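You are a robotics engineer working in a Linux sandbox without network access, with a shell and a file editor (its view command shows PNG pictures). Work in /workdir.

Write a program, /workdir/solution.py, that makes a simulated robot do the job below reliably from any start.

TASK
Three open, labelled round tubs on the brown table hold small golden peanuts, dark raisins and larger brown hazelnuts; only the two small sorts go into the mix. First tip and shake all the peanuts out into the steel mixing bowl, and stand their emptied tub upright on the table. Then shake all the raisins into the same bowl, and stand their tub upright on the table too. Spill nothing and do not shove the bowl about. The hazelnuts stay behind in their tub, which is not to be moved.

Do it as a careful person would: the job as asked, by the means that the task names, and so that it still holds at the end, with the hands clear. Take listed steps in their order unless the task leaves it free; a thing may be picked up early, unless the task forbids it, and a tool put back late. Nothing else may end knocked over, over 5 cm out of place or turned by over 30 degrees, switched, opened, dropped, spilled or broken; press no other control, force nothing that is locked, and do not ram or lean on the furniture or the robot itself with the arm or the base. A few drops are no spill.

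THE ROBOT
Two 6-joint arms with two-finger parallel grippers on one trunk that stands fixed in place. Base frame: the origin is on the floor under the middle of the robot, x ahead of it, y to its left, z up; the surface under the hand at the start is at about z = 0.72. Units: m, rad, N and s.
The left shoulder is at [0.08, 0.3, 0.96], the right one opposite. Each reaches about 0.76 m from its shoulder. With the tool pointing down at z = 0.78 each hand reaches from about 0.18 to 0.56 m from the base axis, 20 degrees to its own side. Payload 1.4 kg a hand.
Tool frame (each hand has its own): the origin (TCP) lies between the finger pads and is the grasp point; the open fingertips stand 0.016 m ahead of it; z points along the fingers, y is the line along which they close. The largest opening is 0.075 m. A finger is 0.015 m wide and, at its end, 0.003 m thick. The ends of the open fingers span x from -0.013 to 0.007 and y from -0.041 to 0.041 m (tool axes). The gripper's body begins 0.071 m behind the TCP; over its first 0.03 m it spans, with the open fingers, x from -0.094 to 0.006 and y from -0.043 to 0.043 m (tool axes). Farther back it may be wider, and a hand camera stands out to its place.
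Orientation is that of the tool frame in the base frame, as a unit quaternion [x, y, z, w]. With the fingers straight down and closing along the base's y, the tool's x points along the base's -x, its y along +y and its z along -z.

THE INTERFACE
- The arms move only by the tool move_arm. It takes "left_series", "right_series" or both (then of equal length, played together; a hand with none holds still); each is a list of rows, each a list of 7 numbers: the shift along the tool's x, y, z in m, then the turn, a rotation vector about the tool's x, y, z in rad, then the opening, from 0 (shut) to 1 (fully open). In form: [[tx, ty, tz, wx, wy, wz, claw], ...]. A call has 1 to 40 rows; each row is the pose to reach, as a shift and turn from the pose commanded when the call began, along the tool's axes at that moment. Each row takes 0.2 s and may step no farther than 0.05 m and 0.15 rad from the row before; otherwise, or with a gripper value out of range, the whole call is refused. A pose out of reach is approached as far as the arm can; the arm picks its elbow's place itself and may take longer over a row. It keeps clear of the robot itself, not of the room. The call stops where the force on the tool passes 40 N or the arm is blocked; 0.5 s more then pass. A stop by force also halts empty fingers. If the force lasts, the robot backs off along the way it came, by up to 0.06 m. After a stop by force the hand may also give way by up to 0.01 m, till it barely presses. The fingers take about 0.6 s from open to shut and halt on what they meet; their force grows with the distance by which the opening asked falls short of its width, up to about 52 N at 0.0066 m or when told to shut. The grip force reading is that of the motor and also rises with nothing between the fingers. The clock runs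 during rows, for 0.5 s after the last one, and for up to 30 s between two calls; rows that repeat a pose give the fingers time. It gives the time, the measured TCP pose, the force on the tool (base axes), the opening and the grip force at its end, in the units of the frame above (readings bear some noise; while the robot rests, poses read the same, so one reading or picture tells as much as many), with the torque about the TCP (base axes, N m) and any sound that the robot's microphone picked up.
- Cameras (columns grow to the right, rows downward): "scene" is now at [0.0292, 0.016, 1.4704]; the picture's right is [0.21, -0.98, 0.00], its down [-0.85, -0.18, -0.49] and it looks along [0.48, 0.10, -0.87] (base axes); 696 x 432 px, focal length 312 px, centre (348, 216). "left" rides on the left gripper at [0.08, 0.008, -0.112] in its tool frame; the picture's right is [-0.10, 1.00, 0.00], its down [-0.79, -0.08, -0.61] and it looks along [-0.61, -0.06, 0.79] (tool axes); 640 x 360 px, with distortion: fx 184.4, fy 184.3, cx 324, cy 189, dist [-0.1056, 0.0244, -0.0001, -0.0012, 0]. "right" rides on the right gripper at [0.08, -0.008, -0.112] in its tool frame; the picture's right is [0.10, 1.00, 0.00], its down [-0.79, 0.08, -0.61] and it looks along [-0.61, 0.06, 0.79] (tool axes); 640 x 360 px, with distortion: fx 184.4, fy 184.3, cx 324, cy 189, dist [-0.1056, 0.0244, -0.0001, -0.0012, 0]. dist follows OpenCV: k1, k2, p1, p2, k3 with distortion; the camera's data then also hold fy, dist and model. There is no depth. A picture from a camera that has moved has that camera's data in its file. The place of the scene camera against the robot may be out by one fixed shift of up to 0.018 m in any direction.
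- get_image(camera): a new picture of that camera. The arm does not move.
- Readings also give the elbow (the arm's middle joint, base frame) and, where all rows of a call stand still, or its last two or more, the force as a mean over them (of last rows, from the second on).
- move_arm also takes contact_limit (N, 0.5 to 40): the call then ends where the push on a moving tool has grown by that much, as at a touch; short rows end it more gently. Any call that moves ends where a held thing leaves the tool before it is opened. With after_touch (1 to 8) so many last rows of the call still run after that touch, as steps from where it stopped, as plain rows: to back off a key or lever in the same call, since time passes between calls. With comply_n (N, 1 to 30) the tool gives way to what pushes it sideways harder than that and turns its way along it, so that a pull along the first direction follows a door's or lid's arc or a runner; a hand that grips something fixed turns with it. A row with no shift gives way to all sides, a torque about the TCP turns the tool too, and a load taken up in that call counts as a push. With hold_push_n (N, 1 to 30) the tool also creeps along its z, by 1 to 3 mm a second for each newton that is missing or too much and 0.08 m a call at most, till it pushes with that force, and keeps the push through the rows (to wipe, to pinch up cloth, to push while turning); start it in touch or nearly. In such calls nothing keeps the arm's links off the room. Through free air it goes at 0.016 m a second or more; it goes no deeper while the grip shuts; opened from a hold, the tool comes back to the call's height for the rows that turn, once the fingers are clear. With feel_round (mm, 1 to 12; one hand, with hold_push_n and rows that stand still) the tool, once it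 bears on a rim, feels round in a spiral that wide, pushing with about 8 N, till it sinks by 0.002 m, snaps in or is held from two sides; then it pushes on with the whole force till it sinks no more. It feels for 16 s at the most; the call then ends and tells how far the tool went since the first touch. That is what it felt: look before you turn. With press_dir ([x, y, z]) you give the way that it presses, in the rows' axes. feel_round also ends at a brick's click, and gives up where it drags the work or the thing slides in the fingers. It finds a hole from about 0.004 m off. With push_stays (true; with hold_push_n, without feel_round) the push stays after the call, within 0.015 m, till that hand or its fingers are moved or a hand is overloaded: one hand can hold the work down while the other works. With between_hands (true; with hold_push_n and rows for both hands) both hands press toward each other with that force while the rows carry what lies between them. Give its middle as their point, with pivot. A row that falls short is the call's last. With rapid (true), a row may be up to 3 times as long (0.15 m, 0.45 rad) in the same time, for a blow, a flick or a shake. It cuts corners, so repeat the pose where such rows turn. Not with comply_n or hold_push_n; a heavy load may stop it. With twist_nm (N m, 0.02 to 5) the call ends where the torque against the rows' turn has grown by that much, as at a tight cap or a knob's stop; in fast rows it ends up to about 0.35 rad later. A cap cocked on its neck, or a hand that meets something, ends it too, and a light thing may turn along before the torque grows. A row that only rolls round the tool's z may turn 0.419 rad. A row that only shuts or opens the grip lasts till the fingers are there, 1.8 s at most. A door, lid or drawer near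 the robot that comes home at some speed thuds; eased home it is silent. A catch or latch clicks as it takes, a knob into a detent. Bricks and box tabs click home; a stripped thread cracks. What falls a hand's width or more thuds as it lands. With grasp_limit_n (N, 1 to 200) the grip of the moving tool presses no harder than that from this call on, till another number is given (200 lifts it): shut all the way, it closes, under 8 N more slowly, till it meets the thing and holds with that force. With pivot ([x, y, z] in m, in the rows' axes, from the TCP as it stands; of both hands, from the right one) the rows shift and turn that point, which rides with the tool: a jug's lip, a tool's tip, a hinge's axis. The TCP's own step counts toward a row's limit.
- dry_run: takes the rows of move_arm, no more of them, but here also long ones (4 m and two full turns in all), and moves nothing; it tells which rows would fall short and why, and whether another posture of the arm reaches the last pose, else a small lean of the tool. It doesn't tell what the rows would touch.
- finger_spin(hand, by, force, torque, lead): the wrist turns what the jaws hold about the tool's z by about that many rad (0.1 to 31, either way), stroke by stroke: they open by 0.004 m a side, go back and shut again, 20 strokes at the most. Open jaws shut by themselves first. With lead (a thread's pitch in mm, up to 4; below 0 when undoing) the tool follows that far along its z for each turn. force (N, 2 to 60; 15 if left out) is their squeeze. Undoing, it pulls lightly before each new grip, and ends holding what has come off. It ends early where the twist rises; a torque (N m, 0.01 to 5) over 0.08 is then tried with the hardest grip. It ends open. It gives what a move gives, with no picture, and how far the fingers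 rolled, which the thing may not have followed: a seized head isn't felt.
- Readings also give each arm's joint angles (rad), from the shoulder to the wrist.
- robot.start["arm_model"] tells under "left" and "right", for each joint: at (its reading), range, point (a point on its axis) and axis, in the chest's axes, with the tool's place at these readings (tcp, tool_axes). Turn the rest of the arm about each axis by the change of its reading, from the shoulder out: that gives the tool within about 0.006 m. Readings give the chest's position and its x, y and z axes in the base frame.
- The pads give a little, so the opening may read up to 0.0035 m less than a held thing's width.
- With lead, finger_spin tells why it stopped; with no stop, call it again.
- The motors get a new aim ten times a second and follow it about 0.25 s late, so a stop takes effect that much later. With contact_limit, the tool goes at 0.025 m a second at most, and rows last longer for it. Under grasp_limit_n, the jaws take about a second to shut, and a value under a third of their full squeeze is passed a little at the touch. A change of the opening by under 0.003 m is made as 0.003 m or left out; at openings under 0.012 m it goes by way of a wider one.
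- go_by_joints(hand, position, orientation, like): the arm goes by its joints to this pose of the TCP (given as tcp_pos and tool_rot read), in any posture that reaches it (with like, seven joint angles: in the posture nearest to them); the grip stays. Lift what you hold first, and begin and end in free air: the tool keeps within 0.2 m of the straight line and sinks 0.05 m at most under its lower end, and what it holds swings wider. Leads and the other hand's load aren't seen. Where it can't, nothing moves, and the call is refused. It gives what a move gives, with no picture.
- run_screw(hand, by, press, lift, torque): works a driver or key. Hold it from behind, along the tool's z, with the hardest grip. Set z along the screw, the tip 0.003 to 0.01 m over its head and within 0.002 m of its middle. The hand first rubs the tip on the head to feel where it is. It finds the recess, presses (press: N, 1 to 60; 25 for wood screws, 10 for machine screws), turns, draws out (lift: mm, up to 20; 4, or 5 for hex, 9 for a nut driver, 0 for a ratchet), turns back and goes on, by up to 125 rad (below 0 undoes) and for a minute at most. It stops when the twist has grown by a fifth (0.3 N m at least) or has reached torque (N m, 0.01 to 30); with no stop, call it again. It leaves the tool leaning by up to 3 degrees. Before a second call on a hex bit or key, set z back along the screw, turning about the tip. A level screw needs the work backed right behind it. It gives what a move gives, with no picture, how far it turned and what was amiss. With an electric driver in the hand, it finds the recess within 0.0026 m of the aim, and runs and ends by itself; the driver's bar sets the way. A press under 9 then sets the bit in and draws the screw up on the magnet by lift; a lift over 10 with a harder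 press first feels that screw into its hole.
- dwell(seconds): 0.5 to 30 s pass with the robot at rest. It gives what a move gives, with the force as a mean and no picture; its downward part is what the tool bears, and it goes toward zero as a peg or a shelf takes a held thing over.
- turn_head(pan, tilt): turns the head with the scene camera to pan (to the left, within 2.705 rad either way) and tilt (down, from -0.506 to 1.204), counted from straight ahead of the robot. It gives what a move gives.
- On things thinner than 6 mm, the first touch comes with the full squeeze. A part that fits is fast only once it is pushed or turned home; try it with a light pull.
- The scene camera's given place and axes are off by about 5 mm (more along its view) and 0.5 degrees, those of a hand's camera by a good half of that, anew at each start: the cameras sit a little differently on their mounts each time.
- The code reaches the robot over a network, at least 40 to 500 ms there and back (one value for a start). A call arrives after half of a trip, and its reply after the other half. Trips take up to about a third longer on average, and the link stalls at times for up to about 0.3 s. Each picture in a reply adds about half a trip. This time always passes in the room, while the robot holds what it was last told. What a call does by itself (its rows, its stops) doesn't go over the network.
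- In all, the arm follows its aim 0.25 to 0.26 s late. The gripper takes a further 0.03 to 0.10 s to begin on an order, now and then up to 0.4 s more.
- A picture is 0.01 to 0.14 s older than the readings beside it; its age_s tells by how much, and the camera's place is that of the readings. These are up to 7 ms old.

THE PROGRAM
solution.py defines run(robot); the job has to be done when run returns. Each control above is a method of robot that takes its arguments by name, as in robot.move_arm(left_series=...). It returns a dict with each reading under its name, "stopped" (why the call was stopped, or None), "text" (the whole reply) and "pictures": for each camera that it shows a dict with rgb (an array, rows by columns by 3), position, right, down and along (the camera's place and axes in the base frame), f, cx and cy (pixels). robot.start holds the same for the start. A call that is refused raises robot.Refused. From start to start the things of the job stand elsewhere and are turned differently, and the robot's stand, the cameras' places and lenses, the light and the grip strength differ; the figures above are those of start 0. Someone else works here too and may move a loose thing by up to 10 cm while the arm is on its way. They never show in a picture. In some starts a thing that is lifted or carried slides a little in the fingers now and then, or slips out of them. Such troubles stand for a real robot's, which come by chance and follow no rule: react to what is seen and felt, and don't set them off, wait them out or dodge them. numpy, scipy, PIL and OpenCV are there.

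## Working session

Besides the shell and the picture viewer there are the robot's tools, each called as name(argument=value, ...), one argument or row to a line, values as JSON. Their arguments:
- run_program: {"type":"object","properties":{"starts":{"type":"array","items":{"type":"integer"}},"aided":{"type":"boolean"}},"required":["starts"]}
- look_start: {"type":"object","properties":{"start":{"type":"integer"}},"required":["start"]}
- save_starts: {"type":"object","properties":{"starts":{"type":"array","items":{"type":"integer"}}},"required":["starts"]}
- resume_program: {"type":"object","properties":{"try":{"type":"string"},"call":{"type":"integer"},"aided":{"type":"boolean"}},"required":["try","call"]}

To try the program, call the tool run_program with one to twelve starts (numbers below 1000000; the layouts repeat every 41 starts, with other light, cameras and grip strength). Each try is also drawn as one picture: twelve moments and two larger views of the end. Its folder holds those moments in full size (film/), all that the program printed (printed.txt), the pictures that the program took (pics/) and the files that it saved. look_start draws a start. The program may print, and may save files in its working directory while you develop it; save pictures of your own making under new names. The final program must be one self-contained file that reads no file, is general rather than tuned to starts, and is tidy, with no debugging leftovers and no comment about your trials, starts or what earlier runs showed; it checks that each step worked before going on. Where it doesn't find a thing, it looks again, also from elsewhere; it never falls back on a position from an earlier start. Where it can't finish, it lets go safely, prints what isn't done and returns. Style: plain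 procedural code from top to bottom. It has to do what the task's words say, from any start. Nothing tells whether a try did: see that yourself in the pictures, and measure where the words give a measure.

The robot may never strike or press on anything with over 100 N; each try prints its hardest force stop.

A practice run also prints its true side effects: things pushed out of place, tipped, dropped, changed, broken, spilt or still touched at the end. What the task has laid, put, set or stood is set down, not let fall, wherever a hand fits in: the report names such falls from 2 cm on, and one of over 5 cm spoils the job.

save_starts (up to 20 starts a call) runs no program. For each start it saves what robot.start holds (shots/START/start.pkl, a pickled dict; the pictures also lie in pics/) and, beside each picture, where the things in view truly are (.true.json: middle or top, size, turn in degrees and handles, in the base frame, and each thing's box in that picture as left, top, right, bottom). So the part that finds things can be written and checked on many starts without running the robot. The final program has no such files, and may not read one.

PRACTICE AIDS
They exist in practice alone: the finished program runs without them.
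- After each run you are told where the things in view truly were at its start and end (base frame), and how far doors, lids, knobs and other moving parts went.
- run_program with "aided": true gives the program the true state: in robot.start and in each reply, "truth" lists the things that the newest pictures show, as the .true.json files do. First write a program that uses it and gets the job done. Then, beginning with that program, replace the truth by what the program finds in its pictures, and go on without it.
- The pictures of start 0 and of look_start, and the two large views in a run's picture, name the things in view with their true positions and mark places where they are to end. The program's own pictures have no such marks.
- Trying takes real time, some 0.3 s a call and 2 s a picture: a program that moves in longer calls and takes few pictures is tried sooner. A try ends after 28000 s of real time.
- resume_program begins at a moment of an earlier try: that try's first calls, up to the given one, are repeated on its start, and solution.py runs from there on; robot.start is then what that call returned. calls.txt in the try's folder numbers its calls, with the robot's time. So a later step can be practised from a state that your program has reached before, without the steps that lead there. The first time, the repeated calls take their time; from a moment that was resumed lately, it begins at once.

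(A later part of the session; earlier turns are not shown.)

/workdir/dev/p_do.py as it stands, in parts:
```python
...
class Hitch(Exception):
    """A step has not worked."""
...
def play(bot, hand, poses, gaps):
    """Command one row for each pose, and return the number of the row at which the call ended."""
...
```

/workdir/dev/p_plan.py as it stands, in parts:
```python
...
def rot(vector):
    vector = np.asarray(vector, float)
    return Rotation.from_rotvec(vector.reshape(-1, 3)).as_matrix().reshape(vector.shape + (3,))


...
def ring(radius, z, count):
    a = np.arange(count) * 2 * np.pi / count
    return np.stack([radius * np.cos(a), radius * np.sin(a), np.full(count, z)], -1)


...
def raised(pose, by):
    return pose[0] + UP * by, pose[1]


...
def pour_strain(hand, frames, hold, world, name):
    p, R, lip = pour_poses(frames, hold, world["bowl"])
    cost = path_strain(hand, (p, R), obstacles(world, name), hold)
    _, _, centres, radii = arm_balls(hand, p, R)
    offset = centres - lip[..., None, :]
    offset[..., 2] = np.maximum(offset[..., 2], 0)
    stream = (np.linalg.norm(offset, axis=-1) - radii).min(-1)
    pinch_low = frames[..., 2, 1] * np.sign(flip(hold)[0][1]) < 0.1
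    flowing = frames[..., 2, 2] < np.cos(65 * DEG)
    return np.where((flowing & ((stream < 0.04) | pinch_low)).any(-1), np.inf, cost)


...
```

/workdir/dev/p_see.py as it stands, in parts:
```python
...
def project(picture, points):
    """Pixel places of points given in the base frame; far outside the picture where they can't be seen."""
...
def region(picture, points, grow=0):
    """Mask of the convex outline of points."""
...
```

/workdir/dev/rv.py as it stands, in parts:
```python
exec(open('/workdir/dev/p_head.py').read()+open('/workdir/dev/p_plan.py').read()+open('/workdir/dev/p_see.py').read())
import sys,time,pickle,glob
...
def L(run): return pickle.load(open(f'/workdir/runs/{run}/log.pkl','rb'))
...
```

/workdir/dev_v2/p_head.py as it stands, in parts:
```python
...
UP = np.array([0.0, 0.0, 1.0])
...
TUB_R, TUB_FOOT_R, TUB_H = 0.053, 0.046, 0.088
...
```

```bash
cd /workdir && cat dev/p_see.py
```

```text
# ---------------------------------------------------------------- seeing

EDGE_BINS = 12
UNSEEN = 0.2


def project(picture, points):
    """Pixel places of points given in the base frame; far outside the picture where they can't be seen."""
    d = points - picture["position"]
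    depth = d @ picture["along"]
    x, y = (d @ picture[way] / np.maximum(depth, 1e-3) for way in ("right", "down"))
    r2 = x * x + y * y
    if "dist" in picture:
        k1, k2, p1, p2, k3 = picture["dist"]
        s = 1 + r2 * (k1 + r2 * (k2 + r2 * k3))
        x, y = x * s + 2 * p1 * x * y + p2 * (r2 + 2 * x * x), y * s + p1 * (r2 + 2 * y * y) + 2 * p2 * x * y
    uv = np.stack([picture["cx"] + picture["f"] * x, picture["cy"] + picture.get("fy", picture["f"]) * y], -1)
    return np.where(((depth > 0.01) & (r2 < 6))[..., None], uv, -5000.0)


def look_up(image, uv, outside=0.0, layer=None):
    """Values of an image at pixel places."""
    u, v = np.rint(uv[..., 0]).astype(int), np.rint(uv[..., 1]).astype(int)
    inside = (u >= 0) & (v >= 0) & (u < image.shape[1]) & (v < image.shape[0])
    index = np.where(inside, v, 0), np.where(inside, u, 0)
    values = image[index] if layer is None else image[index + (layer,)]
    return np.where(inside if values.ndim == inside.ndim else inside[..., None], values, outside)


def region(picture, points, grow=0):
    """Mask of the convex outline of points."""
    mask = np.zeros(picture["rgb"].shape[:2], np.uint8)
    uv = project(picture, points)
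    uv = uv[np.abs(uv).max(-1) < 4000]
    if len(uv) > 2:
        cv2.fillConvexPoly(mask, cv2.convexHull(np.rint(uv).astype(np.int32)), 1)
    return cv2.dilate(mask, np.ones((2 * grow + 1,) * 2, np.uint8)) > 0


def hand_mask(picture, pose, gap):
    """The part of a hand camera's picture that its own gripper fills."""
    parts = [[[x, y, z] for x in (-0.094, 0.008) for y in (-0.047, 0.047) for z in (-0.064, -0.09)],
             [[x, y, z] for x in (-0.07, -0.015) for y in (-0.03, 0.03) for z in (-0.08, -0.15)]]
    for s in (1, -1):
        inner = s * gap / 2
        parts.append([[0.005, inner, 0.016], [-0.008, inner + s * 0.003, 0.016], [0.006, inner, -0.06],
                      [-0.08, inner, -0.055], [0.006, inner + s * 0.025, -0.06], [-0.06, inner + s * 0.04, -0.055]])
    return np.any([region(picture, pose[0] + np.array(part) @ pose[1].T, 3) for part in parts], 0)


def edge_maps(picture, median, hidden=None):
    """For each direction across an edge, how clearly each pixel lies on such an edge (0 to 1)."""
    rgb = cv2.medianBlur(picture["rgb"], median).astype(np.float32)
    r, g, b = np.moveaxis(np.log(cv2.GaussianBlur(rgb, (0, 0), 0.8) + 14), -1, 0)
    layers = np.stack([(r + g + 2 * b) / 4, 1.5 * (r - b)], -1)
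    gx, gy = (cv2.Sobel(layers, cv2.CV_32F, i, 1 - i, scale=1 / 8) for i in (1, 0))
    maps = []
    for a in np.arange(EDGE_BINS) * np.pi / EDGE_BINS:
        across = np.linalg.norm(gx * np.cos(a) + gy * np.sin(a), axis=-1)
        along = np.linalg.norm(gy * np.cos(a) - gx * np.sin(a), axis=-1)
        edge = np.maximum(across - 1.5 * along, 0)
        maps.append(edge / (edge + 0.012 + 0.7 * cv2.GaussianBlur(across, (0, 0), 5)))
    maps = np.stack(maps, -1).astype(np.float32)
    if hidden is not None:
        maps[hidden] = UNSEEN
    return maps


def outline(shape, centre, axis, eye):
    """Points in a row along the edges of a tub or bowl, and for each a second point that gives the edge's way."""
    top, foot, height = (BOWL_R, BOWL_FOOT_R, BOWL_H) if shape == "bowl" else (TUB_R, TUB_FOOT_R, TUB_H)
    centre, axis = np.broadcast_arrays(centre, axis)
    to_eye = eye - centre
    rise = (to_eye * axis).sum(-1, keepdims=True)
    level = to_eye - rise * axis
    u = unit(level)
    v = np.cross(axis, u)

    def on_wall(angle, down):
        radius = top + (foot - top) * down
        return (centre[..., None, :] - (height * down)[..., None] * axis[..., None, :]
                + radius[..., None] * (np.cos(angle)[..., None] * u[..., None, :]
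                                       + np.sin(angle)[..., None] * v[..., None, :]))

    zero = np.zeros(centre.shape[:-1] + (1,))
    if shape == "bowl":
        angle = zero + np.linspace(-np.pi, np.pi, 72, endpoint=False)
        return on_wall(angle, 0 * angle), on_wall(angle + 0.05, 0 * angle)
    graze = np.arccos(np.clip((top + rise * (top - foot) / height) / np.linalg.norm(level, axis=-1, keepdims=True),
                              -1, 0.95))
    side = np.linspace(0.06, 0.94, 12)
    angle = np.concatenate([zero + np.linspace(-np.pi, np.pi, 36, endpoint=False),
                            graze * np.linspace(-0.95, 0.95, 16), graze + 0 * side, 0 * side - graze], -1)
    down = zero + np.concatenate([np.zeros(36), np.ones(16), side, side])
    curved = np.arange(76) < 52
    return on_wall(angle, down), on_wall(angle + 0.05 * curved, down + 0.05 * ~curved)


def edge_score(picture, maps, shape, centre, axis):
    points, further = outline(shape, centre, axis, picture["position"])
    uv = project(picture, points)
    step = project(picture, further) - uv
    across = np.rint(np.arctan2(step[..., 0], -step[..., 1]) * EDGE_BINS / np.pi).astype(int) % EDGE_BINS
    # Points that fall on one another in the picture tell no more than one.
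    spacing = np.linalg.norm(uv - np.roll(uv, 1, -2), axis=-1) / picture["f"]
    weight = np.minimum(spacing * np.linalg.norm(centre - picture["position"], axis=-1, keepdims=True) / 0.003, 1)
    return UNSEEN + (weight * (look_up(maps, uv, UNSEEN, across) - UNSEEN)).mean(-1)


def widen(maps, pixels):
    if pixels == 0:
        return maps
    wide = cv2.dilate(maps, np.ones((pixels + 1 | 1,) * 2, np.uint8))
    return cv2.GaussianBlur(wide, (0, 0), pixels / 2)


def fit(picture, maps, shape, centre, axis, shift, lean):
    """The middle of the rim, the axis and the score of the best match near a guess.

    shift (m, one number or x, y, z) and lean (rad, one number or across and toward the camera) say
    how far off the guess may be.
    """
    rng = np.random.default_rng(0)
    sideways = unit(np.cross(axis, picture["position"] - centre))
    shift, lean = shift * np.ones(3), lean * np.ones(2)
    leaning = lean[:, None] * [sideways, np.cross(axis, sideways)]

    def scores(x, maps):
        axes = unit(axis + x[:, 3:] @ leaning)
        centres = centre + x[:, :3] * shift + (axes - axis) * (TUB_H / 2 if shape == "tub" else 0)
        return centres, axes, edge_score(picture, maps, shape, centres, axes) - 0.004 * (x * x).sum(1)

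    x = rng.normal(size=(5000, 5))
    for pixels, keep in ((8, 160), (6, 80), (4, 40), (3, 24), (2, 12), (1, 8), (0, 6), (0, 3), (0, 1)):
        centres, axes, score = scores(x, widen(maps, pixels))
        best = np.argsort(-score)[:keep]
        depth = np.linalg.norm(centre - picture["position"])
        size = (pixels + 0.7) * 0.6 * depth / picture["f"]
        spread = np.minimum(np.concatenate([size / shift, 1.5 * size / TUB_H / lean]), 0.5)
        children = np.repeat(x[best], 1400 // keep, 0)
        noise = rng.normal(size=children.shape) * spread * rng.uniform(0.2, 1, (len(children), 1))
        noise[:, :3] += (rng.normal(size=(len(children), 1)) * unit(centre - picture["position"])
                         * np.minimum(2 * size / shift, 0.5))
        x = np.concatenate([x[best], children + noise])
    return centres[best[0]], axes[best[0]], score[best[0]]


def search(picture, maps, shape, count):
    """The best matches of a standing tub or bowl anywhere in reach: (score, x and y), best first."""
    z = BOWL_Z if shape == "bowl" else TUB_Z
    grid = np.stack(np.meshgrid(np.arange(0.1, 0.95, 0.008), np.arange(-0.75, 0.75, 0.008), indexing="ij"), -1)
    scores = edge_score(picture, widen(maps, 2), shape, at_height(grid, z), UP).astype(np.float32)
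    tops = np.argwhere(scores == cv2.dilate(scores, np.ones((9, 9), np.uint8)))
    steps = np.stack(np.meshgrid(*[np.linspace(-0.012, 0.012, 13)] * 2, np.linspace(-0.02, 0.02, 5)), -1).reshape(-1, 3)
    sharp, matches = widen(maps, 1), []
    for top in tops[np.argsort(-scores[tuple(tops.T)])[:count]]:
        centre = at_height(grid[tuple(top)], z)
        ray = picture["position"] - centre
        fine = edge_score(picture, sharp, shape, centre + steps * [1, 1, 0] + steps[:, 2:] * ray / ray[2], UP)
        matches.append((fine.max(), centre[:2] + steps[fine.argmax(), :2]))
    return sorted(matches, key=lambda match: -match[0])


def mismatch(picture, xy):
    """How unlike a tub of each sort, or an empty one, the thing standing at xy looks. None if it is no tub."""
    centre = at_height(xy, TUB_Z)
    body = region(picture, centre + TUB_POINTS * [0.9, 0.9, 1])
    mouth = region(picture, centre + ring(0.045, 0, 12))
    around = region(picture, centre + TUB_POINTS, 4) & ~region(picture, centre + TUB_POINTS, 1)
    heap = region(picture, centre + np.concatenate([ring(0.04, -0.083, 12), ring(0.042, -0.06, 12)]))
    middle = region(picture, centre + ring(0.036, -0.065, 12))
    if min(middle.sum(), mouth.sum(), around.sum(), (body & ~heap).sum()) < 20:
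        return None
    rgb = picture["rgb"] + 1.0
    blue = rgb[..., 2]
    if (np.median(blue[body]) < 1.6 * np.percentile(blue[around], 30)
            or np.percentile(blue[mouth], 20) > 1.7 * np.percentile(blue[body], 15)):
        return None
    # The milky wall serves as the white against which the contents' colour is judged.
    wall = np.median(rgb[body & ~heap], 0)
    rgb /= wall
    warmth = rgb[..., 0] - rgb[..., 2]
    r, g, b = rgb[heap & (warmth >= np.percentile(warmth[heap], 70))].mean(0)
    gold, yellow = r - b, (g - b) / max(r - b, 0.01)
    light = np.percentile(cv2.GaussianBlur(rgb[..., 1], (0, 0), 0.8)[middle], 10)
    tinted = (wall[0] / wall[2] - 1.22) / 0.08
    faults = {"peanuts": [(0.55 - gold) / 0.08, (0.6 - yellow) / 0.025],
              "hazelnuts": [(0.33 - gold) / 0.05, (yellow - 0.53) / 0.025],
              "raisins": [(gold - 0.12) / 0.06, (light - 0.72) / 0.07, tinted],
              "empty": [(gold - 0.08) / 0.06, (0.82 - light) / 0.07, tinted]}
    return {kind: np.maximum(values, 0).sum() for kind, values in faults.items()}


def find_things(picture, names, places, poured, hidden=None):
    """Where a picture shows the bowl and the tubs in names: x and y by name, for those that it does show.

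    places holds where things last stood, and poured the names of the tubs that may be empty.
    """
    maps = edge_maps(picture, 3, hidden)
    score, bowl = search(picture, maps, "bowl", 5)[0]
    found = {"bowl": bowl} if score > 0.63 else {}
    tubs, costs = [], []
    for score, xy in search(picture, maps, "tub", 20):
        if any(np.linalg.norm(xy - other) < 0.09 for other in tubs) or (found and np.linalg.norm(xy - bowl) < 0.13):
            continue
        unlike = mismatch(picture, xy)
        if unlike:
            tubs.append(xy)
            costs.append([min(unlike[name], unlike["empty"] if name in poured else np.inf)
                          + max(0.66 - score, 0) / 0.06
                          + (min(10 * np.linalg.norm(xy - places[name]), 2) - 0.7 if name in places else 0)
                          for name in names])
    costs = np.array(costs + [[2.2] * len(names)] * len(names))
    for i, j in zip(*linear_sum_assignment(costs)):
        if i < len(tubs):
            found[names[j]] = tubs[i]
    return found


def bare_spots(picture, world, name):
    """Places where the table is seen to be free for the tub called name: x, y and a cost for each."""
    step = 0.005
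    grid = np.stack(np.meshgrid(np.arange(0.05, 1.0, step), np.arange(-0.85, 0.85, step), indexing="ij"), -1)
    uv = project(picture, at_height(grid, TABLE_Z))
    colour = np.log(look_up(cv2.medianBlur(picture["rgb"], 5), uv, 255.0) + 8)
    covered = {other: look_up(region(picture, at_height(xy, 0) + (
        np.concatenate([ring(BOWL_R, BOWL_Z, 16), ring(BOWL_FOOT_R, TABLE_Z, 16)]) if other == "bowl"
        else TUB_POINTS + UP * TUB_Z), 3), uv) > 0 for other, xy in world.items()}
    known = np.any(list(covered.values()), 0)
    near = np.any([np.linalg.norm(grid - xy, axis=-1) < 0.13 for xy in world.values()], 0)
    off = colour - np.median(colour[near & ~known], 0)
    bare = (np.abs(off.mean(-1)) < 0.35) & (np.abs(off[..., 0] - off[..., 2]) < 0.3)
    bare |= covered[name] & (np.linalg.norm(grid - world[name], axis=-1) < 0.085)

    def share(mask, radius):
        disc = cv2.getStructuringElement(cv2.MORPH_ELLIPSE, (2 * round(radius / step) + 1,) * 2).astype(np.float32)
        return cv2.filter2D(mask.astype(np.float32), -1, disc / disc.sum(), borderType=cv2.BORDER_CONSTANT)

    _, parts = cv2.connectedComponents((share(bare | known, 0.075) > 0.92).astype(np.uint8))
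    joined = np.isin(parts, parts[known]) & (parts > 0)
    doubt, far_doubt = 1 - share(bare, 0.075), 1 - share(bare | known, 0.13)
    free = (joined & (doubt < 0.08) & (far_doubt < 0.3)) | (np.linalg.norm(grid - world[name], axis=-1) < 0.012)
    spots = np.concatenate([grid, np.minimum(25 * doubt + 2 * far_doubt, 2.5)[..., None]], -1)
    return spots[::3, ::3][free[::3, ::3]]
```

```bash
cd /workdir && cat dev/p_do.py; cat dev/p_dbg.py; cat dev/build.py
```

```text
# ---------------------------------------------------------------- moving

FULL_GAP, PINCH_GAP = 0.075, 0.064


class Hitch(Exception):
    """A step has not worked."""


def pose_of(bot, hand):
    reading = bot["reading"]
    return np.array(reading[hand + "_tcp_pos"]), Rotation.from_quat(reading[hand + "_tool_rot"]).as_matrix()


def holds_wall(bot, hand):
    return bot["gap"][hand] == 0 and 0.0015 < bot["reading"][hand + "_finger_gap"] < 0.02


def play(bot, hand, poses, gaps):
    """Command one row for each pose, and return the number of the row at which the call ended."""
    p0, R0 = bot["aim"][hand]
    rows = np.array([[*R0.T @ (p - p0), *rotvec(R0.T @ R), gap / FULL_GAP] for (p, R), gap in zip(poses, gaps)])
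    bot["reading"] = bot["robot"].move_arm(**{hand + "_series": rows.tolist()})
    note(bot, "move", hand=hand, goal=poses[-1])  #DBG
    remarks = [str(value) for key, value in bot["reading"].items() if key == "stopped" or "out of reach" in key]
    row = re.search(r"row (\d+)", " ".join(remarks))
    bot["aim"][hand] = pose_of(bot, hand) if row else poses[-1]
    return int(row[1]) if row else len(rows)


def glide(bot, hand, poses, step=0.02, swing=0.08):
    """Go straight from pose to pose, passing over what is out of reach."""
    ahead = in_steps([bot["aim"][hand], *(within_reach(hand, (p + bot["trim"], R)) for p, R in poses)], step, swing)
    snags = 0
    while ahead:
        lead = in_steps([bot["aim"][hand], ahead[0]], 0.048, 0.12)[:-1]
        rows = (lead + ahead)[:40]
        ahead = ahead[max(play(bot, hand, rows, [bot["gap"][hand]] * len(rows)) - len(lead), 1):]
        stop = bot["reading"]["stopped"] or ""
        if bot["gap"][hand] == 0 and not holds_wall(bot, hand):
            raise Hitch("the tub is not in the fingers")
        # An arm that only lags, or a tub that has only slid in the fingers, is no reason to give up.
        snags += bool(stop)
        if snags > 2 or "force" in stop or "outside" in stop:
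            raise Hitch(stop)


def settle(bot):
    bot["reading"] = bot["robot"].dwell(seconds=0.6)


def reach(bot, hand, poses, step, within):
    """Glide, then trim the command by what the soft joints have missed of the last pose."""
    glide(bot, hand, poses, step)
    goal = within_reach(hand, poses[-1])
    for _ in range(3):
        settle(bot)
        miss = goal[0] - pose_of(bot, hand)[0]
        note(bot, "settled", hand=hand, goal=goal)  #DBG
        along, spare = along_arm(hand, goal)
        if spare < 0.014:
            # A small correction along an arm that is nearly stretched would throw the hand up or down.
            miss -= along * (miss @ along)
        if np.linalg.norm(miss) < within:
            break
        bot["trim"] = np.clip(bot["trim"] + miss, -0.025, 0.025)
        glide(bot, hand, [goal], 0.01)
    if apart(pose_of(bot, hand), goal)[0] > within + 0.015:
        raise Hitch("the arm does not get where it is sent")


def swing_to(bot, hand, pose):
    """Go by the joints to a pose high over the table."""
    bot["trim"] = np.zeros(3)
    try:
        bot["reading"] = bot["robot"].go_by_joints(hand=hand, position=pose[0].tolist(),
                                                   orientation=Rotation.from_matrix(pose[1]).as_quat().tolist())
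        note(bot, "joints", hand=hand, goal=pose)  #DBG
        bot["aim"][hand] = pose_of(bot, hand) if bot["reading"]["stopped"] else pose
    except bot["robot"].Refused:
        print("REFUSED joints")  #DBG
        glide(bot, hand, [pose], 0.03, 0.12)
    if bot["reading"]["stopped"]:
        raise Hitch(bot["reading"]["stopped"])


def set_gap(bot, hand, gap, sink=0.0):
    """Open or shut the fingers slowly, so that they don't fling the tub, while the hand goes down by sink."""
    bot["gap"][hand] = gap
    for _ in range(4):
        now = min(bot["reading"][hand + "_finger_gap"], FULL_GAP)
        shares = np.append(np.linspace(0, 1, max(int(abs(gap - now) / 0.0032), 1) + 1)[1:], 1)
        play(bot, hand, [raised(bot["aim"][hand], -sink * share) for share in shares], now + shares * (gap - now))
        sink = 0.0
        if not bot["reading"]["stopped"]:
            break


def park(bot, hand):
    """Lift the empty hand clear of the table and take it out of the scene camera's view."""
    if bot["gap"][hand] == 0:
        set_gap(bot, hand, PINCH_GAP)
    p, R = pose_of(bot, hand)
    if np.linalg.norm(p - park_pose(hand)[0]) < 0.05:
        return
    if p[2] < 0.95:
        inward = homeward(hand, (p, R)) * (np.linalg.norm(shoulder(hand) - p) > 0.55)
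        way = [approach((p, R))[1]] if p[2] < BOWL_Z + 0.02 else []
        glide(bot, hand, [*way, (at_height(p + 0.04 * inward, 0.98), R)], 0.03)
    swing_to(bot, hand, park_pose(hand))


# ---------------------------------------------------------------- looking

TUBS = ("peanuts", "raisins", "hazelnuts")
VIEWS = (("scene", 0.0, 0.95), ("scene", 0.35, 0.8), ("scene", -0.35, 1.1), ("left", 0, 0), ("right", 0, 0))


def snap(bot, camera):
    """A picture, and the part of it that the hand which carries the camera fills."""
    settle(bot)
    reply = bot["robot"].get_image(camera=camera)
    note(bot, bot.get("tag"), reply=reply, camera=camera)  #DBG
    picture = reply["pictures"][camera]
    if camera == "scene":
        return {**picture, "position": picture["position"] + at_height(bot["shift"], 0)}, None
    return picture, hand_mask(picture, pose_of(bot, camera), bot["reading"][camera + "_finger_gap"])


def survey(bot):
    """Park the hands and find the bowl and the tubs, from more views if need be. Returns the names found."""
    for hand in SIDE:
        park(bot, hand)
    found = {}
    bot["tag"] = "survey"  #DBG
    for camera, pan, tilt in VIEWS:
        if camera == "scene":
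            bot["reading"] = bot["robot"].turn_head(pan=pan, tilt=tilt)
        else:
            swing_to(bot, camera, (np.array([0.34, 0.2 * SIDE[camera], 0.99]), turn(1, 160 * DEG)))
        picture, hidden = snap(bot, camera)
        if camera != "scene":
            park(bot, camera)
        elif not pan:
            bot["overview"] = picture
        for name, xy in find_things(picture, TUBS, bot["world"], bot["poured"], hidden).items():
            if name not in found and all(np.linalg.norm(xy - other) > 0.09 for other in found.values()):
                found[name] = xy
        if len(found) == 1 + len(TUBS):
            break
    print("  survey", camera, pan, {k[:3]: v.round(2).tolist() for k, v in found.items()}) if pan or len(found) < 4 else 0  #DBG
    bot["world"].update(found)
    return set(found)


def watch(bot, but):
    """Follow what has been moved, as far as the scene camera sees past the arm. Returns the names moved."""
    world = bot["world"]
    bot["tag"] = "watch"  #DBG
    found = find_things(snap(bot, "scene")[0], [name for name in TUBS if name in world and name != but],
                        world, bot["poured"])
    moved = {name: xy for name, xy in found.items() if 0.025 < np.linalg.norm(xy - world[name]) < 0.15}
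    print("  MOVED", {k: (v - world[k]).round(3).tolist() for k, v in moved.items()}) if moved else 0  #DBG
    world.update(moved)
    return set(moved)


def correct_scene(bot, error):
    """Take up the scene camera's error of place, as a hand camera has measured it from near."""
    bot["shift"] = bot["shift"] + error
    bot["world"].update({name: xy + error for name, xy in bot["world"].items()})
    bot["overview"]["position"] = bot["overview"]["position"] + at_height(error, 0)


def see_tub(bot, hand, guess, axis, shift, lean, least):
    """The middle of the rim of a standing tub near guess, and its axis, as the hand's camera sees them.

    The tub stands upright, so its seeming lean is the error of the hand's reading; that is taken out of its place.
    """
    picture, hidden = snap(bot, hand)
    p, _ = pose_of(bot, hand)
    guess = p + rot(np.cross(UP, axis)) @ (guess - p)
    bot["log"][-1].update(guess=(guess, axis))  #DBG
    centre, axis, score = fit(picture, edge_maps(picture, 5, hidden), "tub", guess, axis, shift, lean)
    bot["log"][-1].update(seen=(centre, axis, score))  #DBG
    if score < least:
        raise Hitch("the tub is not where it was seen")
    return p + rot(np.cross(axis, UP)) @ (centre - p), axis


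def see_hold(bot, hand):
    """Measure anew how the tub lies in the fingers. Returns the picture and its edge maps."""
    picture, hidden = snap(bot, hand)
    maps = edge_maps(picture, 5, hidden)
    p, R = pose_of(bot, hand)
    in_tool = {**picture, "position": R.T @ (picture["position"] - p),
               **{way: R.T @ picture[way] for way in ("right", "down", "along")}}
    centre, frame = bot["hold"]
    side = np.sign(centre[1])
    # The wall runs through the jaws, so the tub is free only to slide along them and turn between them.
    centre[1] = side * (TUB_R - 0.004)
    axis = unit(frame[:, 2] * [1, 0, 1] + [0, side * TAPER, 0])
    bot["log"][-1].update(guess=(p + R @ centre, R @ axis))  #DBG
    centre, axis, score = fit(in_tool, maps, "tub", centre, axis, [0.008, 0.003, 0.008], [2 * DEG, 7 * DEG])
    bot["log"][-1].update(seen=(p + R @ centre, R @ axis, score))  #DBG
    x = unit(np.cross([0, 1, 0], axis))
    bot["hold"] = centre, np.stack([x, np.cross(axis, x), axis], -1)
    return picture, maps


def hold_is_poor(bot, hand):
    """Whether the fingers have only the brim. The more of the curved wall they have, the wider they stand."""
    return 3 * bot["reading"][hand + "_finger_gap"] - flip(bot["hold"])[0][2] < 0.023


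# ---------------------------------------------------------------- the steps of the job


def go_and_look(bot, name):
    """Bring a hand near a tub and measure it. Returns the pinch to make, the middle of the rim and the axis."""
    world = bot["world"]
    table = pour_table(world, name)
    pick = plan_far_pick(table, world, name, (0.01, 0.02, 0.035))
    if not pick:
        raise Hitch("no hand reaches the tub")
    hand = pick["hand"]
    look, _ = approach(pick_pose(pick, world[name]))
    swing_to(bot, hand, (look[0] + UP * 0.08 + 0.03 * homeward(hand, look), look[1]))
    bot["gap"][hand] = PINCH_GAP
    glide(bot, hand, [look])
    if watch(bot, name):
        raise Hitch("something has been moved")
    bot["tag"] = "look"  #DBG
    centre, axis = see_tub(bot, hand, at_height(world[name], TUB_Z), UP, 0.018, 3 * DEG, 0.42)
    error = centre[:2] - world[name]
    if np.linalg.norm(error) > 0.025:
        # Either the tub has been moved or the scene camera is off. A second survey tells which.
        before = world[name]
        if name in survey(bot) and np.linalg.norm(world[name] - before) < 0.012:
            correct_scene(bot, error)
        print("  error", error.round(3), "now", (world[name] - centre[:2]).round(3), "shift", bot["shift"].round(3))  #DBG
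        raise Hitch("the tub is not where it was seen")
    correct_scene(bot, error)
    table = [row for row in table if row[:3] == (hand, pick["side"], pick["slant"])]
    pick = plan_far_pick(table, world, name, (0.008, 0.016))
    if not pick:
        raise Hitch("the hand does not reach the tub")
    print(name, hand, pick["side"], *(f"{k} {pick[k] / DEG:.0f}" for k in ("slant", "tip", "heading")), f"{pick['cost']:.1f}")  #DBG
    return pick, centre, axis


def take(bot, name):
    """Pinch a tub's wall and lift it off the table. Returns the hand."""
    pick, centre, axis = go_and_look(bot, name)
    hand = pick["hand"]
    reach(bot, hand, approach(pick_pose(pick, centre, centre[2])), 0.015, 0.005)
    bot["tag"] = "hover"  #DBG
    centre, axis = see_tub(bot, hand, centre, unit(0.7 * axis + 0.3 * UP), 0.007, 2 * DEG, 0.26)
    pose = pick_pose(pick, centre, centre[2])
    reach(bot, hand, [pose], 0.015, 0.003)
    bot["tag"] = "in"; see_tub(bot, hand, centre, axis, 0.006, 2 * DEG, 0)  #DBG
    bot["taken"] = name, pose
    bot["hold"] = flip(pinch(pick["side"], pick["slant"]))
    set_gap(bot, hand, 0.0, sinking(pick["tip"]))
    peek(bot, hand, "shut")  #DBG
    if not holds_wall(bot, hand):
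        raise Hitch("the fingers have missed the tub's wall")
    reach(bot, hand, [(pose[0] + UP * 0.028 + 0.01 * homeward(hand, pose), pose[1])], 0.008, 0.01)
    bot["tag"] = "lift"  #DBG
    see_hold(bot, hand)
    if hold_is_poor(bot, hand):
        raise Hitch("the fingers hold only the brim")
    return hand


def carry_to_bowl(bot, hand, name):
    """Bring the tub upright over the bowl. Returns the frames of the pour, or None if this hold allows none."""
    for _ in range(3):
        pours = plan_pours(hand, bot["hold"], bot["world"], name)
        _, frames, poses = plan_carry_and_pour(hand, pose_of(bot, hand), bot["hold"], bot["world"], name, pours)
        if poses is None:
            break
        reach(bot, hand, poses[:2], 0.015, 0.008)
        glide(bot, hand, poses[2:])
        if "bowl" not in watch(bot, name):
            return frames
    return None


def pour(bot, hand, name, frames):
    """Tip the tub and shake it out over the bowl, then bring it upright again."""
    world = bot["world"]
    trail = list(zip(*pour_poses(frames, bot["hold"], world["bowl"])[:2]))
    trail = trail[:np.argmax(frames[:, 2, 2] < np.cos(48 * DEG))]
    try:
        glide(bot, hand, trail[::2] + trail[-1:])
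        bot["tag"] = "half"  #DBG
        picture, maps = see_hold(bot, hand)
        bowl, _, score = fit(picture, maps, "bowl", at_height(world["bowl"], BOWL_Z), UP, [0.02, 0.02, 0.006], 3 * DEG)
        bot["log"][-1].update(bowl=(bowl, score, world["bowl"]))  #DBG
        if score > 0.38:
            world["bowl"] = bowl[:2]
        elif score < 0.3 or np.linalg.norm(bowl[:2] - world["bowl"]) > 0.03:
            raise Hitch("the bowl is not where it was seen")
        pours = plan_pours(hand, bot["hold"], world, name, bot["aim"][hand][1] @ bot["hold"][1])
        if not pours or hold_is_poor(bot, hand):
            raise Hitch("the tub has slid too far in the fingers")
        frames = pours[0][1][::2]
        p, R, _ = pour_poses(frames, bot["hold"], world["bowl"])
        trail += list(zip(p, R))
        bot["poured"].append(name)
        shake = np.where(np.arange(len(p)) % 2, -0.03, 0.012) * (frames[:, 2, 2] < np.cos(95 * DEG))
        glide(bot, hand, list(zip(p + shake[:, None] * frames[:, :, 2], R)), 0.048)
        peek(bot, hand, "tipped")  #DBG
        glide(bot, hand, [(p[-1] + by * frames[-1, :, 2], R[-1]) for by in [0] + [-0.032, 0.012] * 7 + [-0.015]], 0.048)
        peek(bot, hand, "shaken")  #DBG
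    finally:
        now = np.argmin([apart(pose_of(bot, hand), pose)[1] for pose in trail])
        glide(bot, hand, [raised(pose, 0.012) for pose in trail[max(now - 3, 0)::-3] + trail[:1]], 0.03, 0.12)


def lower_and_release(bot, hand, pose):
    """Lower the tub till the table stops it, which should be at pose, then open and draw the hand away."""
    bot["trim"] = np.zeros(3)
    glide(bot, hand, [raised(pose, 0.04), raised(pose, 0.022)], 0.008)
    stalls = 0
    for _ in range(14):
        before = pose_of(bot, hand)[0][2] - pose[0][2]
        play(bot, hand, [raised(bot["aim"][hand], -by) for by in (0.003, 0.006)], [0, 0])
        height = pose_of(bot, hand)[0][2] - pose[0][2]
        peek(bot, hand, "lower")  #DBG
        stalls = stalls + 1 if before - height < 0.0025 else 0
        if stalls >= (1 if height < 0.004 else 2 if height < 0.02 else 3) or height < -0.025 or bot["reading"]["stopped"]:
            break
    if height > 0.035:
        raise Hitch("the tub does not come down to the table")
    set_gap(bot, hand, PINCH_GAP)
    peek(bot, hand, "open")  #DBG
    look, hover = approach(raised(pose, max(height, 0) + 0.01))
    glide(bot, hand, [hover, look], 0.015)
    peek(bot, hand, "left")  #DBG


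def put_down(bot, hand):
    """Stand the held tub on a bare part of the table, and strike it off the list if it is seen to be empty."""
    world, name = bot["world"], bot["taken"][0]
    waiting = [other for other in bot["to do"] if other in world and (other != name or name not in bot["poured"])]
    bot["tag"] = "back"  #DBG
    see_hold(bot, hand)
    place = plan_place(hand, pose_of(bot, hand), bot["hold"], world, name,
                       bare_spots(bot["overview"], world, name), waiting[0] if waiting else None)
    if not place:
        raise Hitch("there is no free place for the tub")
    print("  place", place["xy"].round(2), f"{place['cost']:.1f}", len(place["poses"]))  #DBG
    glide(bot, hand, place["poses"][:-1] + [raised(place["poses"][-1], 0.005)])
    bot["tag"] = "down"  #DBG
    picture, _ = see_hold(bot, hand)
    if name in bot["poured"] and name in bot["to do"]:
        bot["to do"].remove(name)
    lower_and_release(bot, hand, on_tub(place["xy"], place["heading"], flip(bot["hold"])))
    world[name] = place["xy"]


def put_back(bot, hand):
    """Stand the held tub where it was taken up."""
    name, (p, R) = bot["taken"]
    home = homeward(hand, (p, R))
    # A tub that tilted in the pinch has swung its foot outward; the hand makes up for that where it has room.
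    for nearer in np.linspace(0.07 * abs(R[2, 1]), 0, 5):
        if clearance(hand, *arm_balls(hand, p + nearer * home, R)[2:], obstacles(bot["world"], name)) > 0.012:
            break
    now = pose_of(bot, hand)
    if np.linalg.norm((now[0] - p)[:2]) > 0.04:
        height = max(now[0][2], CARRY_Z + TUB_H)
        glide(bot, hand, [(at_height(now[0], height), now[1]), (at_height(p + 0.05 * home, height), R)])
    lower_and_release(bot, hand, (p + nearer * home, R))


def empty_tub(bot, name):
    """One go at a tub: find it, take it, pour it out and stand it down."""
    missing = {"bowl", name} - survey(bot)
    if missing:
        raise Hitch("not found: " + ", ".join(sorted(missing)))
    hand = take(bot, name)
    frames = carry_to_bowl(bot, hand, name)
    if frames is not None:
        pour(bot, hand, name, frames)
    put_down(bot, hand)


def let_go(bot):
    """Stand down what a hand still holds, and take the hands away from the table."""
    for hand in SIDE:
        for stand_down in (put_down, put_back, put_back):
            try:
                if holds_wall(bot, hand):
                    stand_down(bot, hand)
                park(bot, hand)
                break
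            except (Hitch, bot["robot"].Refused) as why:
                print(f"The {hand} hand could not be cleared at once: {why}")


def run(robot):
    bot = {"robot": robot, "reading": robot.start, "gap": {hand: FULL_GAP for hand in SIDE}, "trim": np.zeros(3),
           "world": {}, "shift": np.zeros(2), "to do": ["peanuts", "raisins"], "poured": []}
    bot["aim"] = {hand: pose_of(bot, hand) for hand in SIDE}
    bot["log"] = []  #DBG
    ATEXIT.append(bot)  #DBG
    for _ in range(12):
        try:
            if bot["to do"]:
                empty_tub(bot, bot["to do"][0])
            else:
                for name in sorted({"bowl", *TUBS} - survey(bot)):
                    print(f"Not seen standing at the end: {name}")
                return
        except (Hitch, robot.Refused) as why:
            print(f"Starting over: {why}")
            let_go(bot)
    let_go(bot)
    print("Not done:", ", ".join(f"emptying the tub of {name}" for name in bot["to do"]) or "the last look")


ATEXIT = []


def note(bot, tag, reply=None, **more):
    r = bot["reading"]
    entry = {"tag": tag, "reading": {k: v for k, v in r.items() if k not in ("pictures", "arm_model")}, **more}
    if reply:
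        entry.update(picture=reply["pictures"][more["camera"]], truth=reply.get("truth"))
    elif r.get("stopped"):
        print("  STOPPED", r["t"], str(r["stopped"])[:70])
    bot["log"].append(entry)


_run = run


def run(robot):
    import pickle
    try:
        _run(robot)
    finally:
        pickle.dump(ATEXIT[-1]["log"], open("log.pkl", "wb"))


def peek(bot, hand, tag):
    note(bot, tag, reply=bot["robot"].get_image(camera=hand), camera=hand)
import sys,re
s=''.join(open(f'/workdir/dev/p_{n}.py').read() for n in ('head','plan','see','do'))
if 'final' in sys.argv:
    s=''.join(l for l in s.splitlines(True) if not l.rstrip().endswith('#DBG'))
else:
    s+=open('/workdir/dev/p_dbg.py').read()
open('/workdir/solution.py','w').write(s)
```

```bash
cd /workdir && python3 - <<'EOF'
import re
p='dev/p_do.py'; s=open(p).read()
s=s.replace("""        play(bot, hand, [raised(bot["aim"][hand], -sink * share) for share in shares], now + shares * (gap - now))
""","""        gaps = now + shares * (gap - now)
        # The last of the way is shut at once, which gives the full squeeze.
        play(bot, hand, [raised(bot["aim"][hand], -sink * share) for share in shares], gaps * (gaps > 0.006))
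""")
s=s.replace("""        if score > 0.38:
            world["bowl"] = bowl[:2]
        elif score < 0.3 or np.linalg.norm(bowl[:2] - world["bowl"]) > 0.03:
            raise Hitch("the bowl is not where it was seen")
""","""        if score < (0.3 if np.linalg.norm(bowl[:2] - world["bowl"]) < 0.045 else 0.38):
            raise Hitch("the bowl is not where it was seen")
        world["bowl"] = bowl[:2]
""")
open(p,'w').write(s)
p='dev/p_plan.py'; s=open(p).read()
s=s.replace("(stream < 0.04)","(stream < 0.03)")
open(p,'w').write(s)
EOF
python3 dev/build.py; cat dev/rv.py; cat dev/t_hold.py; ls runs | tail -30
```

```text
exec(open('/workdir/dev/p_head.py').read()+open('/workdir/dev/p_plan.py').read()+open('/workdir/dev/p_see.py').read())
import sys,time,pickle,glob
sys.path.insert(0,'/workdir/dev')
from mont import mont,lab
np.set_printoptions(precision=3,suppress=True,linewidth=200)
def L(run): return pickle.load(open(f'/workdir/runs/{run}/log.pkl','rb'))
def pose(e,h): return np.array(e['reading'][h+'_tcp_pos']),Rotation.from_quat(e['reading'][h+'_tool_rot']).as_matrix()
def draw(im,pic,shape,c,a,col):
    for u in project(pic,outline(shape,c,a,pic['position'])[0]):
        if abs(u).max()<2000: cv2.circle(im,(int(round(u[0])),int(round(u[1]))),1,col,-1)
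def nearest(e,c):
    T=[t for t in e.get('truth') or [] if t['name'].startswith('tub of')]
    return min(T,key=lambda t:np.linalg.norm(t['centre']-c)) if T else None
def view(e,label=''):
    im=lab(e['picture']['rgb'],label+e['tag'])
    if 'seen' in e:
        draw(im,e['picture'],'tub',*e['guess'][:2],(0,0,255));draw(im,e['picture'],'tub',*e['seen'][:2],(0,255,0))
        cv2.putText(im,f"{e['seen'][2]:.2f}",(200,20),0,.6,(0,255,255),2)
    return im
def text(run):
    for e in L(run):
        r=e['reading']
        if 'goal' in e:
            h=e['hand'];p,R=pose(e,h)
            print(f"{r['t']:6.1f} {e['tag']} {h[0]} dp{((p-e['goal'][0])*1000).round().astype(int)} dR{(rotvec(R@e['goal'][1].T)/DEG).round().astype(int)} F{np.round(r[h+'_ft_force']).astype(int)} gap {r[h+'_finger_gap']} {r[h+'_gripper_force']} {r['stopped'] or ''}")
        elif e['camera']!='scene':
            h=e['camera'];p,R=pose(e,h);o=f"       == {e['tag']}"
            if 'seen' in e:
                c,a,s=e['seen'];o+=f" s{s:.2f} inhand {(R.T@(c-p)*1000).round().astype(int)} ax {(R.T@a).round(2)} dguess {((c-e['guess'][0])*1000).round().astype(int)}"
            else: c,a=p,UP
            t=nearest(e,c-a*.044)
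            if t:o+=f" true {t['name'][7:10]} tilt {t['tilt']} z{t['foot_top_z']}"+(f" err {((c-a*.044-t['centre'])*1000).round().astype(int)} seen tilt {np.arccos(a[2])/DEG:.0f}" if 'seen' in e else '')
            B=[t for t in e.get('truth') or [] if t['name'].startswith('steel')]
            if B:o+=f" B{np.round(B[0]['centre'][:2],3)}"
            print(o)
if __name__=='__main__':
    if len(sys.argv)==2:text(sys.argv[1])
    else:
        tags=sys.argv[2].split(',');cam=sys.argv[3] if len(sys.argv)>3 else 'hand'
        ims=[view(e,r.split('start')[1]+' ') for r in sys.argv[1].split(',') for e in L(r) if 'picture' in e and e['tag'] in tags and (e['camera']=='scene')==(cam=='scene')]
        mont(ims,'/workdir/dev/m0.png',int(sys.argv[4]) if len(sys.argv)>4 else 4,float(sys.argv[5]) if len(sys.argv)>5 else .65)
exec(open('/workdir/dev/rv.py').read().split("if __name__")[0])
ims=[]
for run in sys.argv[1].split(','):
  hold=None
  for e in L(run):
    if 'seen' not in e or e['tag'] not in sys.argv[2].split(','):continue
    h=e['camera'];p,R=pose(e,h);pic=e['picture']
    maps=edge_maps(pic,5,hand_mask(pic,(p,R),e['reading'][h+'_finger_gap']))
    if e['tag'] in('lift','half','back','down'):
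        it={**pic,"position":R.T@(pic["position"]-p),**{w:R.T@pic[w] for w in("right","down","along")}}
        g=R.T@(e['guess'][0]-p),R.T@e['guess'][1]
        if e['tag']!='lift' and hold is not None:
            side=np.sign(hold[0][1]);g=np.array([hold[0][0],side*(TUB_R-.004),hold[0][2]]),unit(hold[1]*[1,0,1]+[0,side*TAPER,0])
        c,a,s=fit(it,maps,'tub',*g,[.008,.003,.008],[2*DEG,7*DEG]);hold=c,a;c,a=p+R@c,R@a
    else: c,a,s=fit(pic,maps,'tub',*e['guess'],*{'look':(.018,3*DEG),'hover':(.007,2*DEG),'in':(.006,2*DEG)}[e['tag']])
    t=nearest(e,c-a*.044);c0,a0,s0=e['seen']
    if t:print(run,e['tag'].ljust(5),f"true tilt {t['tilt']:3} | old s{s0:.2f} tilt {np.arccos(a0[2])/DEG:3.0f} err",((c0-a0*.044-t['centre'])*1000).round().astype(int),f"| new s{s:.2f} tilt {np.arccos(a[2])/DEG:3.0f} err",((c-a*.044-t['centre'])*1000).round().astype(int),(R.T@(c-p)*1000).round().astype(int),(R.T@a).round(2))
    e['seen']=c,a,s;ims.append(view(e,run[9:]+' '))
mont(ims[:16],'/workdir/dev/m0.png',4,.6)
010_start12
010_start16
010_start24
010_start26
010_start4
011_start0
011_start12
011_start14
011_start24
011_start26
011_start8
012_start26
013_start24
014_start24
014_start8
015_start24
016_start12
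016_start14
016_start19
016_start24
016_start26
016_start3
016_start5
016_start8
017_start17
017_start2
017_start29
017_start6
018_start2
019_start2
```

```bash
cd /workdir && python3 dev/rv.py 017_start2,017_start6,017_start17,017_start29 down hand 4 0.75
```

```text
(no output)
```

View /workdir/dev/m0.png

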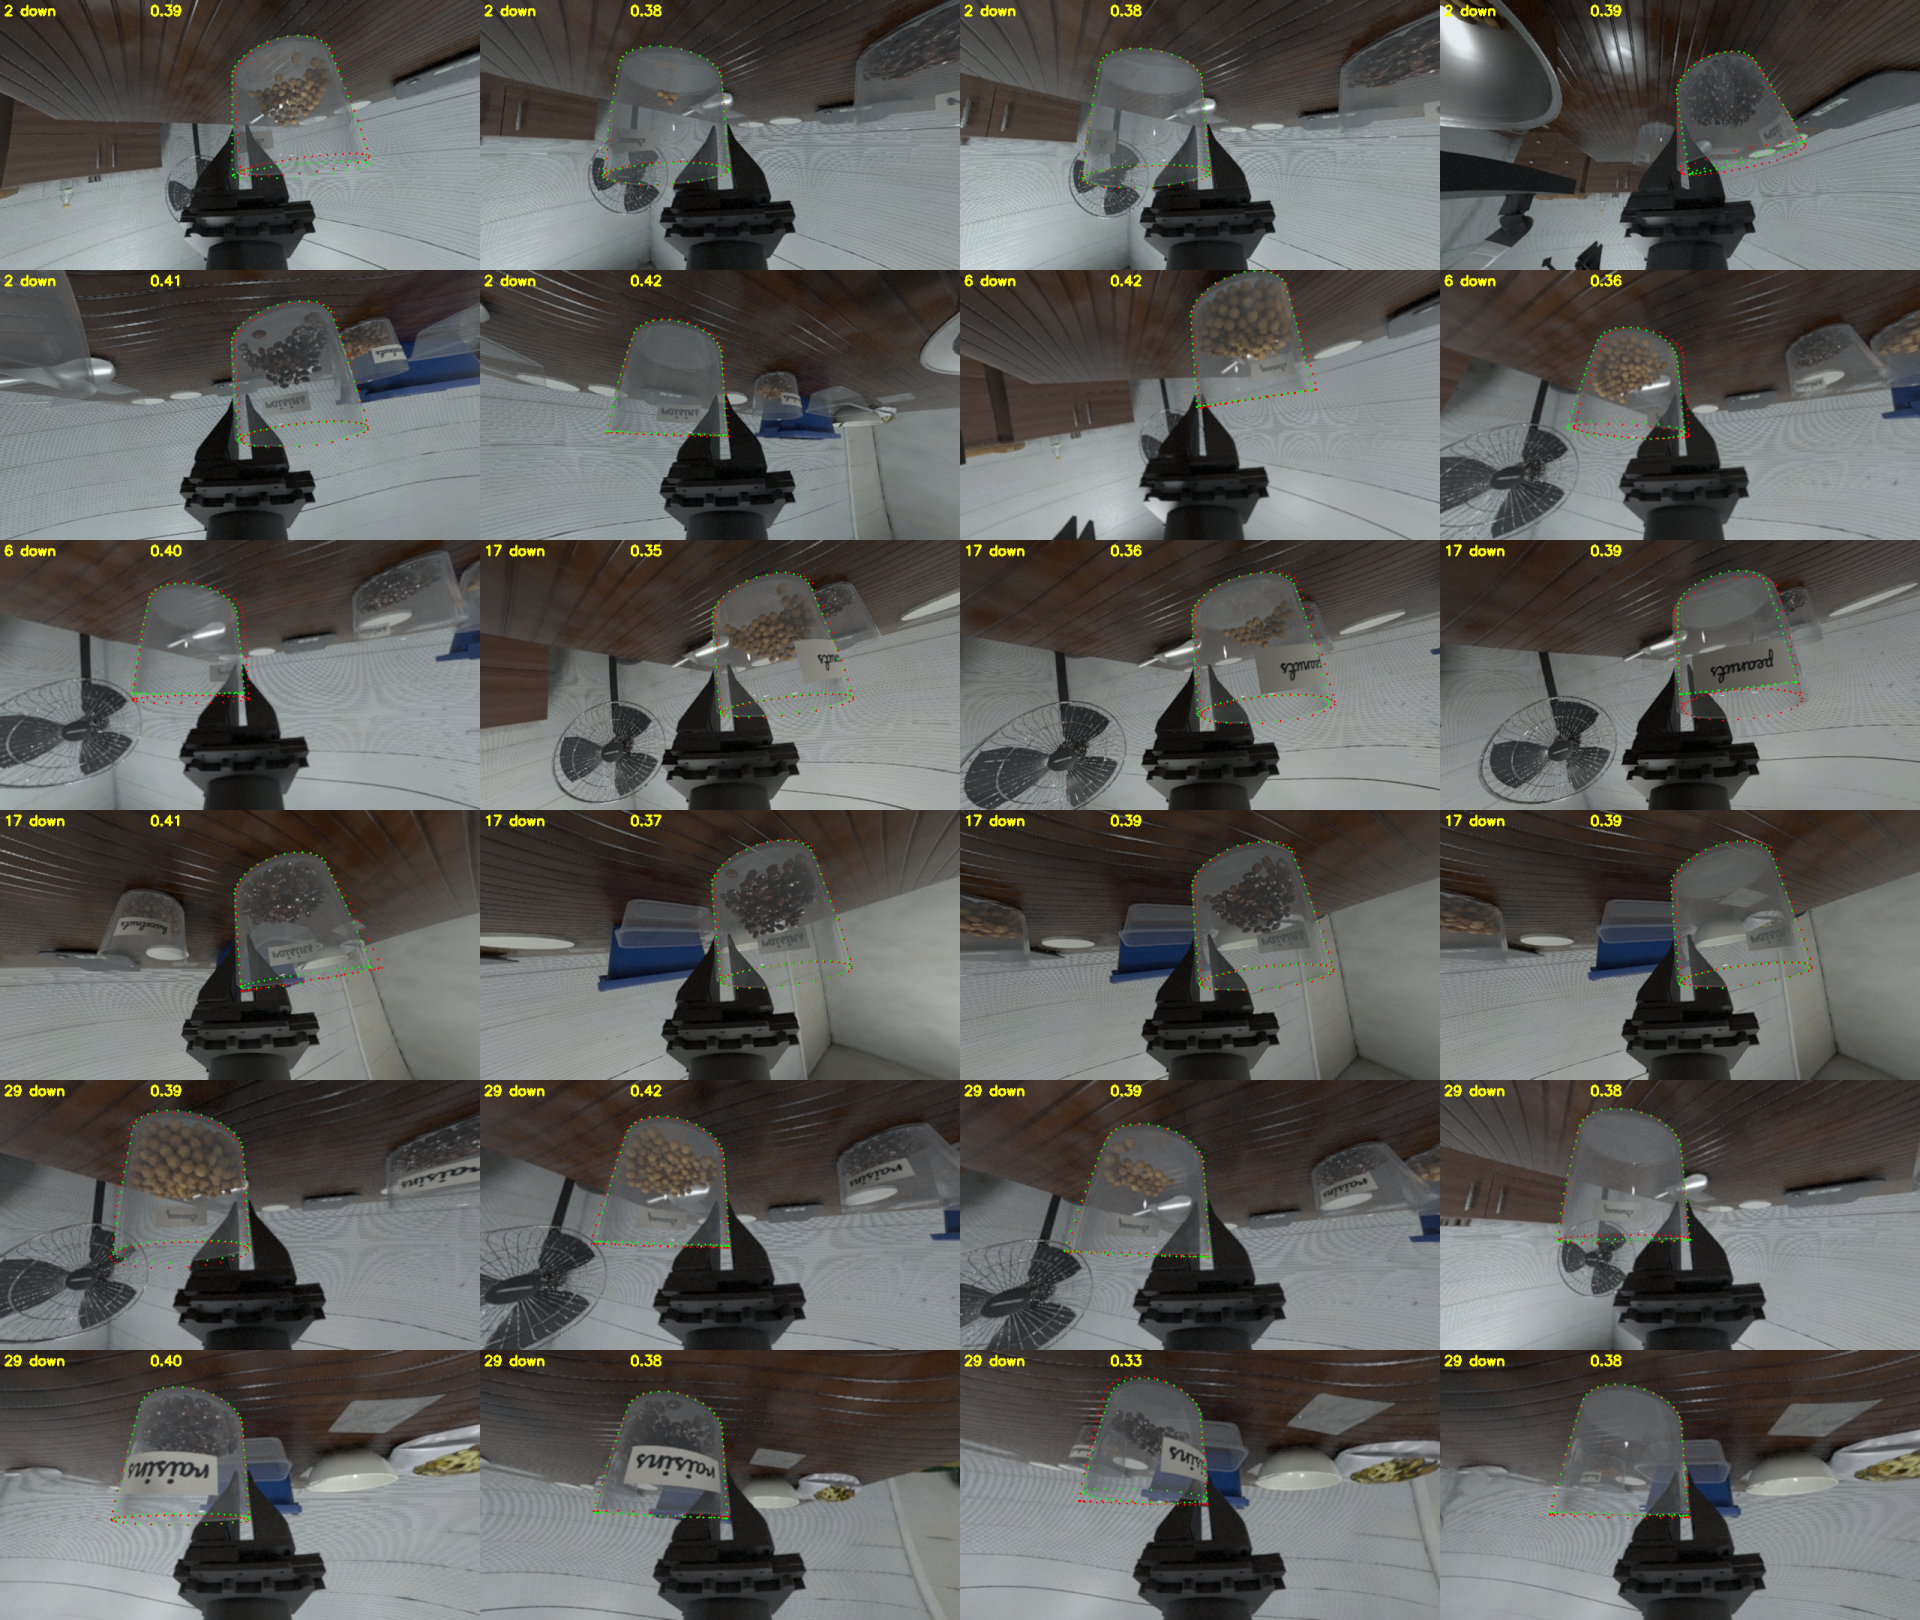

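```bash
cd /workdir && cat > dev/t_empty.py <<'EOF'
exec(open('/workdir/dev/rv.py').read().split("if __name__")[0])
def floor_blobs(picture, centre, axis):
    floor = centre + ring(0.041, -TUB_H + 0.005, 16) @ rot(np.cross(UP, axis)*1.0).T
    rgb = cv2.medianBlur(picture["rgb"], 3).astype(np.float32)
    r, g, b = np.moveaxis(np.log(rgb + 14), -1, 0)
    sigma = 0.0028 * picture["f"] / np.linalg.norm(floor.mean(0) - picture["position"])
    out=[]
    for layer in (b - r, (r + g + b) / 3):
        s = cv2.GaussianBlur(layer, (0, 0), sigma)
        xx, yy, xy = (cv2.Sobel(s, cv2.CV_32F, i, 2 - i, scale=1 / 4) for i in (2, 0, 1))
        out.append(sigma**2*((xx + yy) / 2 - np.hypot((xx - yy) / 2, xy)))
    return floor, out, sigma
ims=[]
for run in sorted(sum([glob.glob(f'/workdir/runs/{g}_*') for g in sys.argv[1].split(',')],[])):
  run=run.split('/')[-1]
  for e in L(run):
    if e['tag']!='down' or 'seen' not in e: continue
    pic=e['picture'];c,a,s=e['seen']
    floor,out,sg=floor_blobs(pic,c,a)
    m=region(pic,floor)
    u,v=project(pic,floor).mean(0).astype(int)
    crop=cv2.copyMakeBorder(pic['rgb'],100,100,100,100,0)[v+45:v+165,u+20:u+180]
    im=cv2.resize(np.clip(crop*1.5,0,255).astype(np.uint8),None,fx=1.5,fy=1.5)
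    for q in project(pic,floor): cv2.circle(im,(int((q[0]-u+80)*1.5),int((q[1]-v+55)*1.5)),1,(0,255,0),-1)
    cv2.putText(im,f"{run[1:3]}/{run[9:]} {out[0][m].max()*1000:.0f} {out[1][m].max()*1000:.0f}",(3,175),0,.55,(255,255,0),2)
    ims.append(im)
n=8
while len(ims)%n: ims.append(ims[0]*0)
cv2.imwrite('/workdir/dev/m0.png',np.vstack([np.hstack(ims[i:i+n]) for i in range(0,len(ims),n)])[...,::-1])
EOF
python3 dev/t_empty.py 016,017
```

```text
(no output)
```

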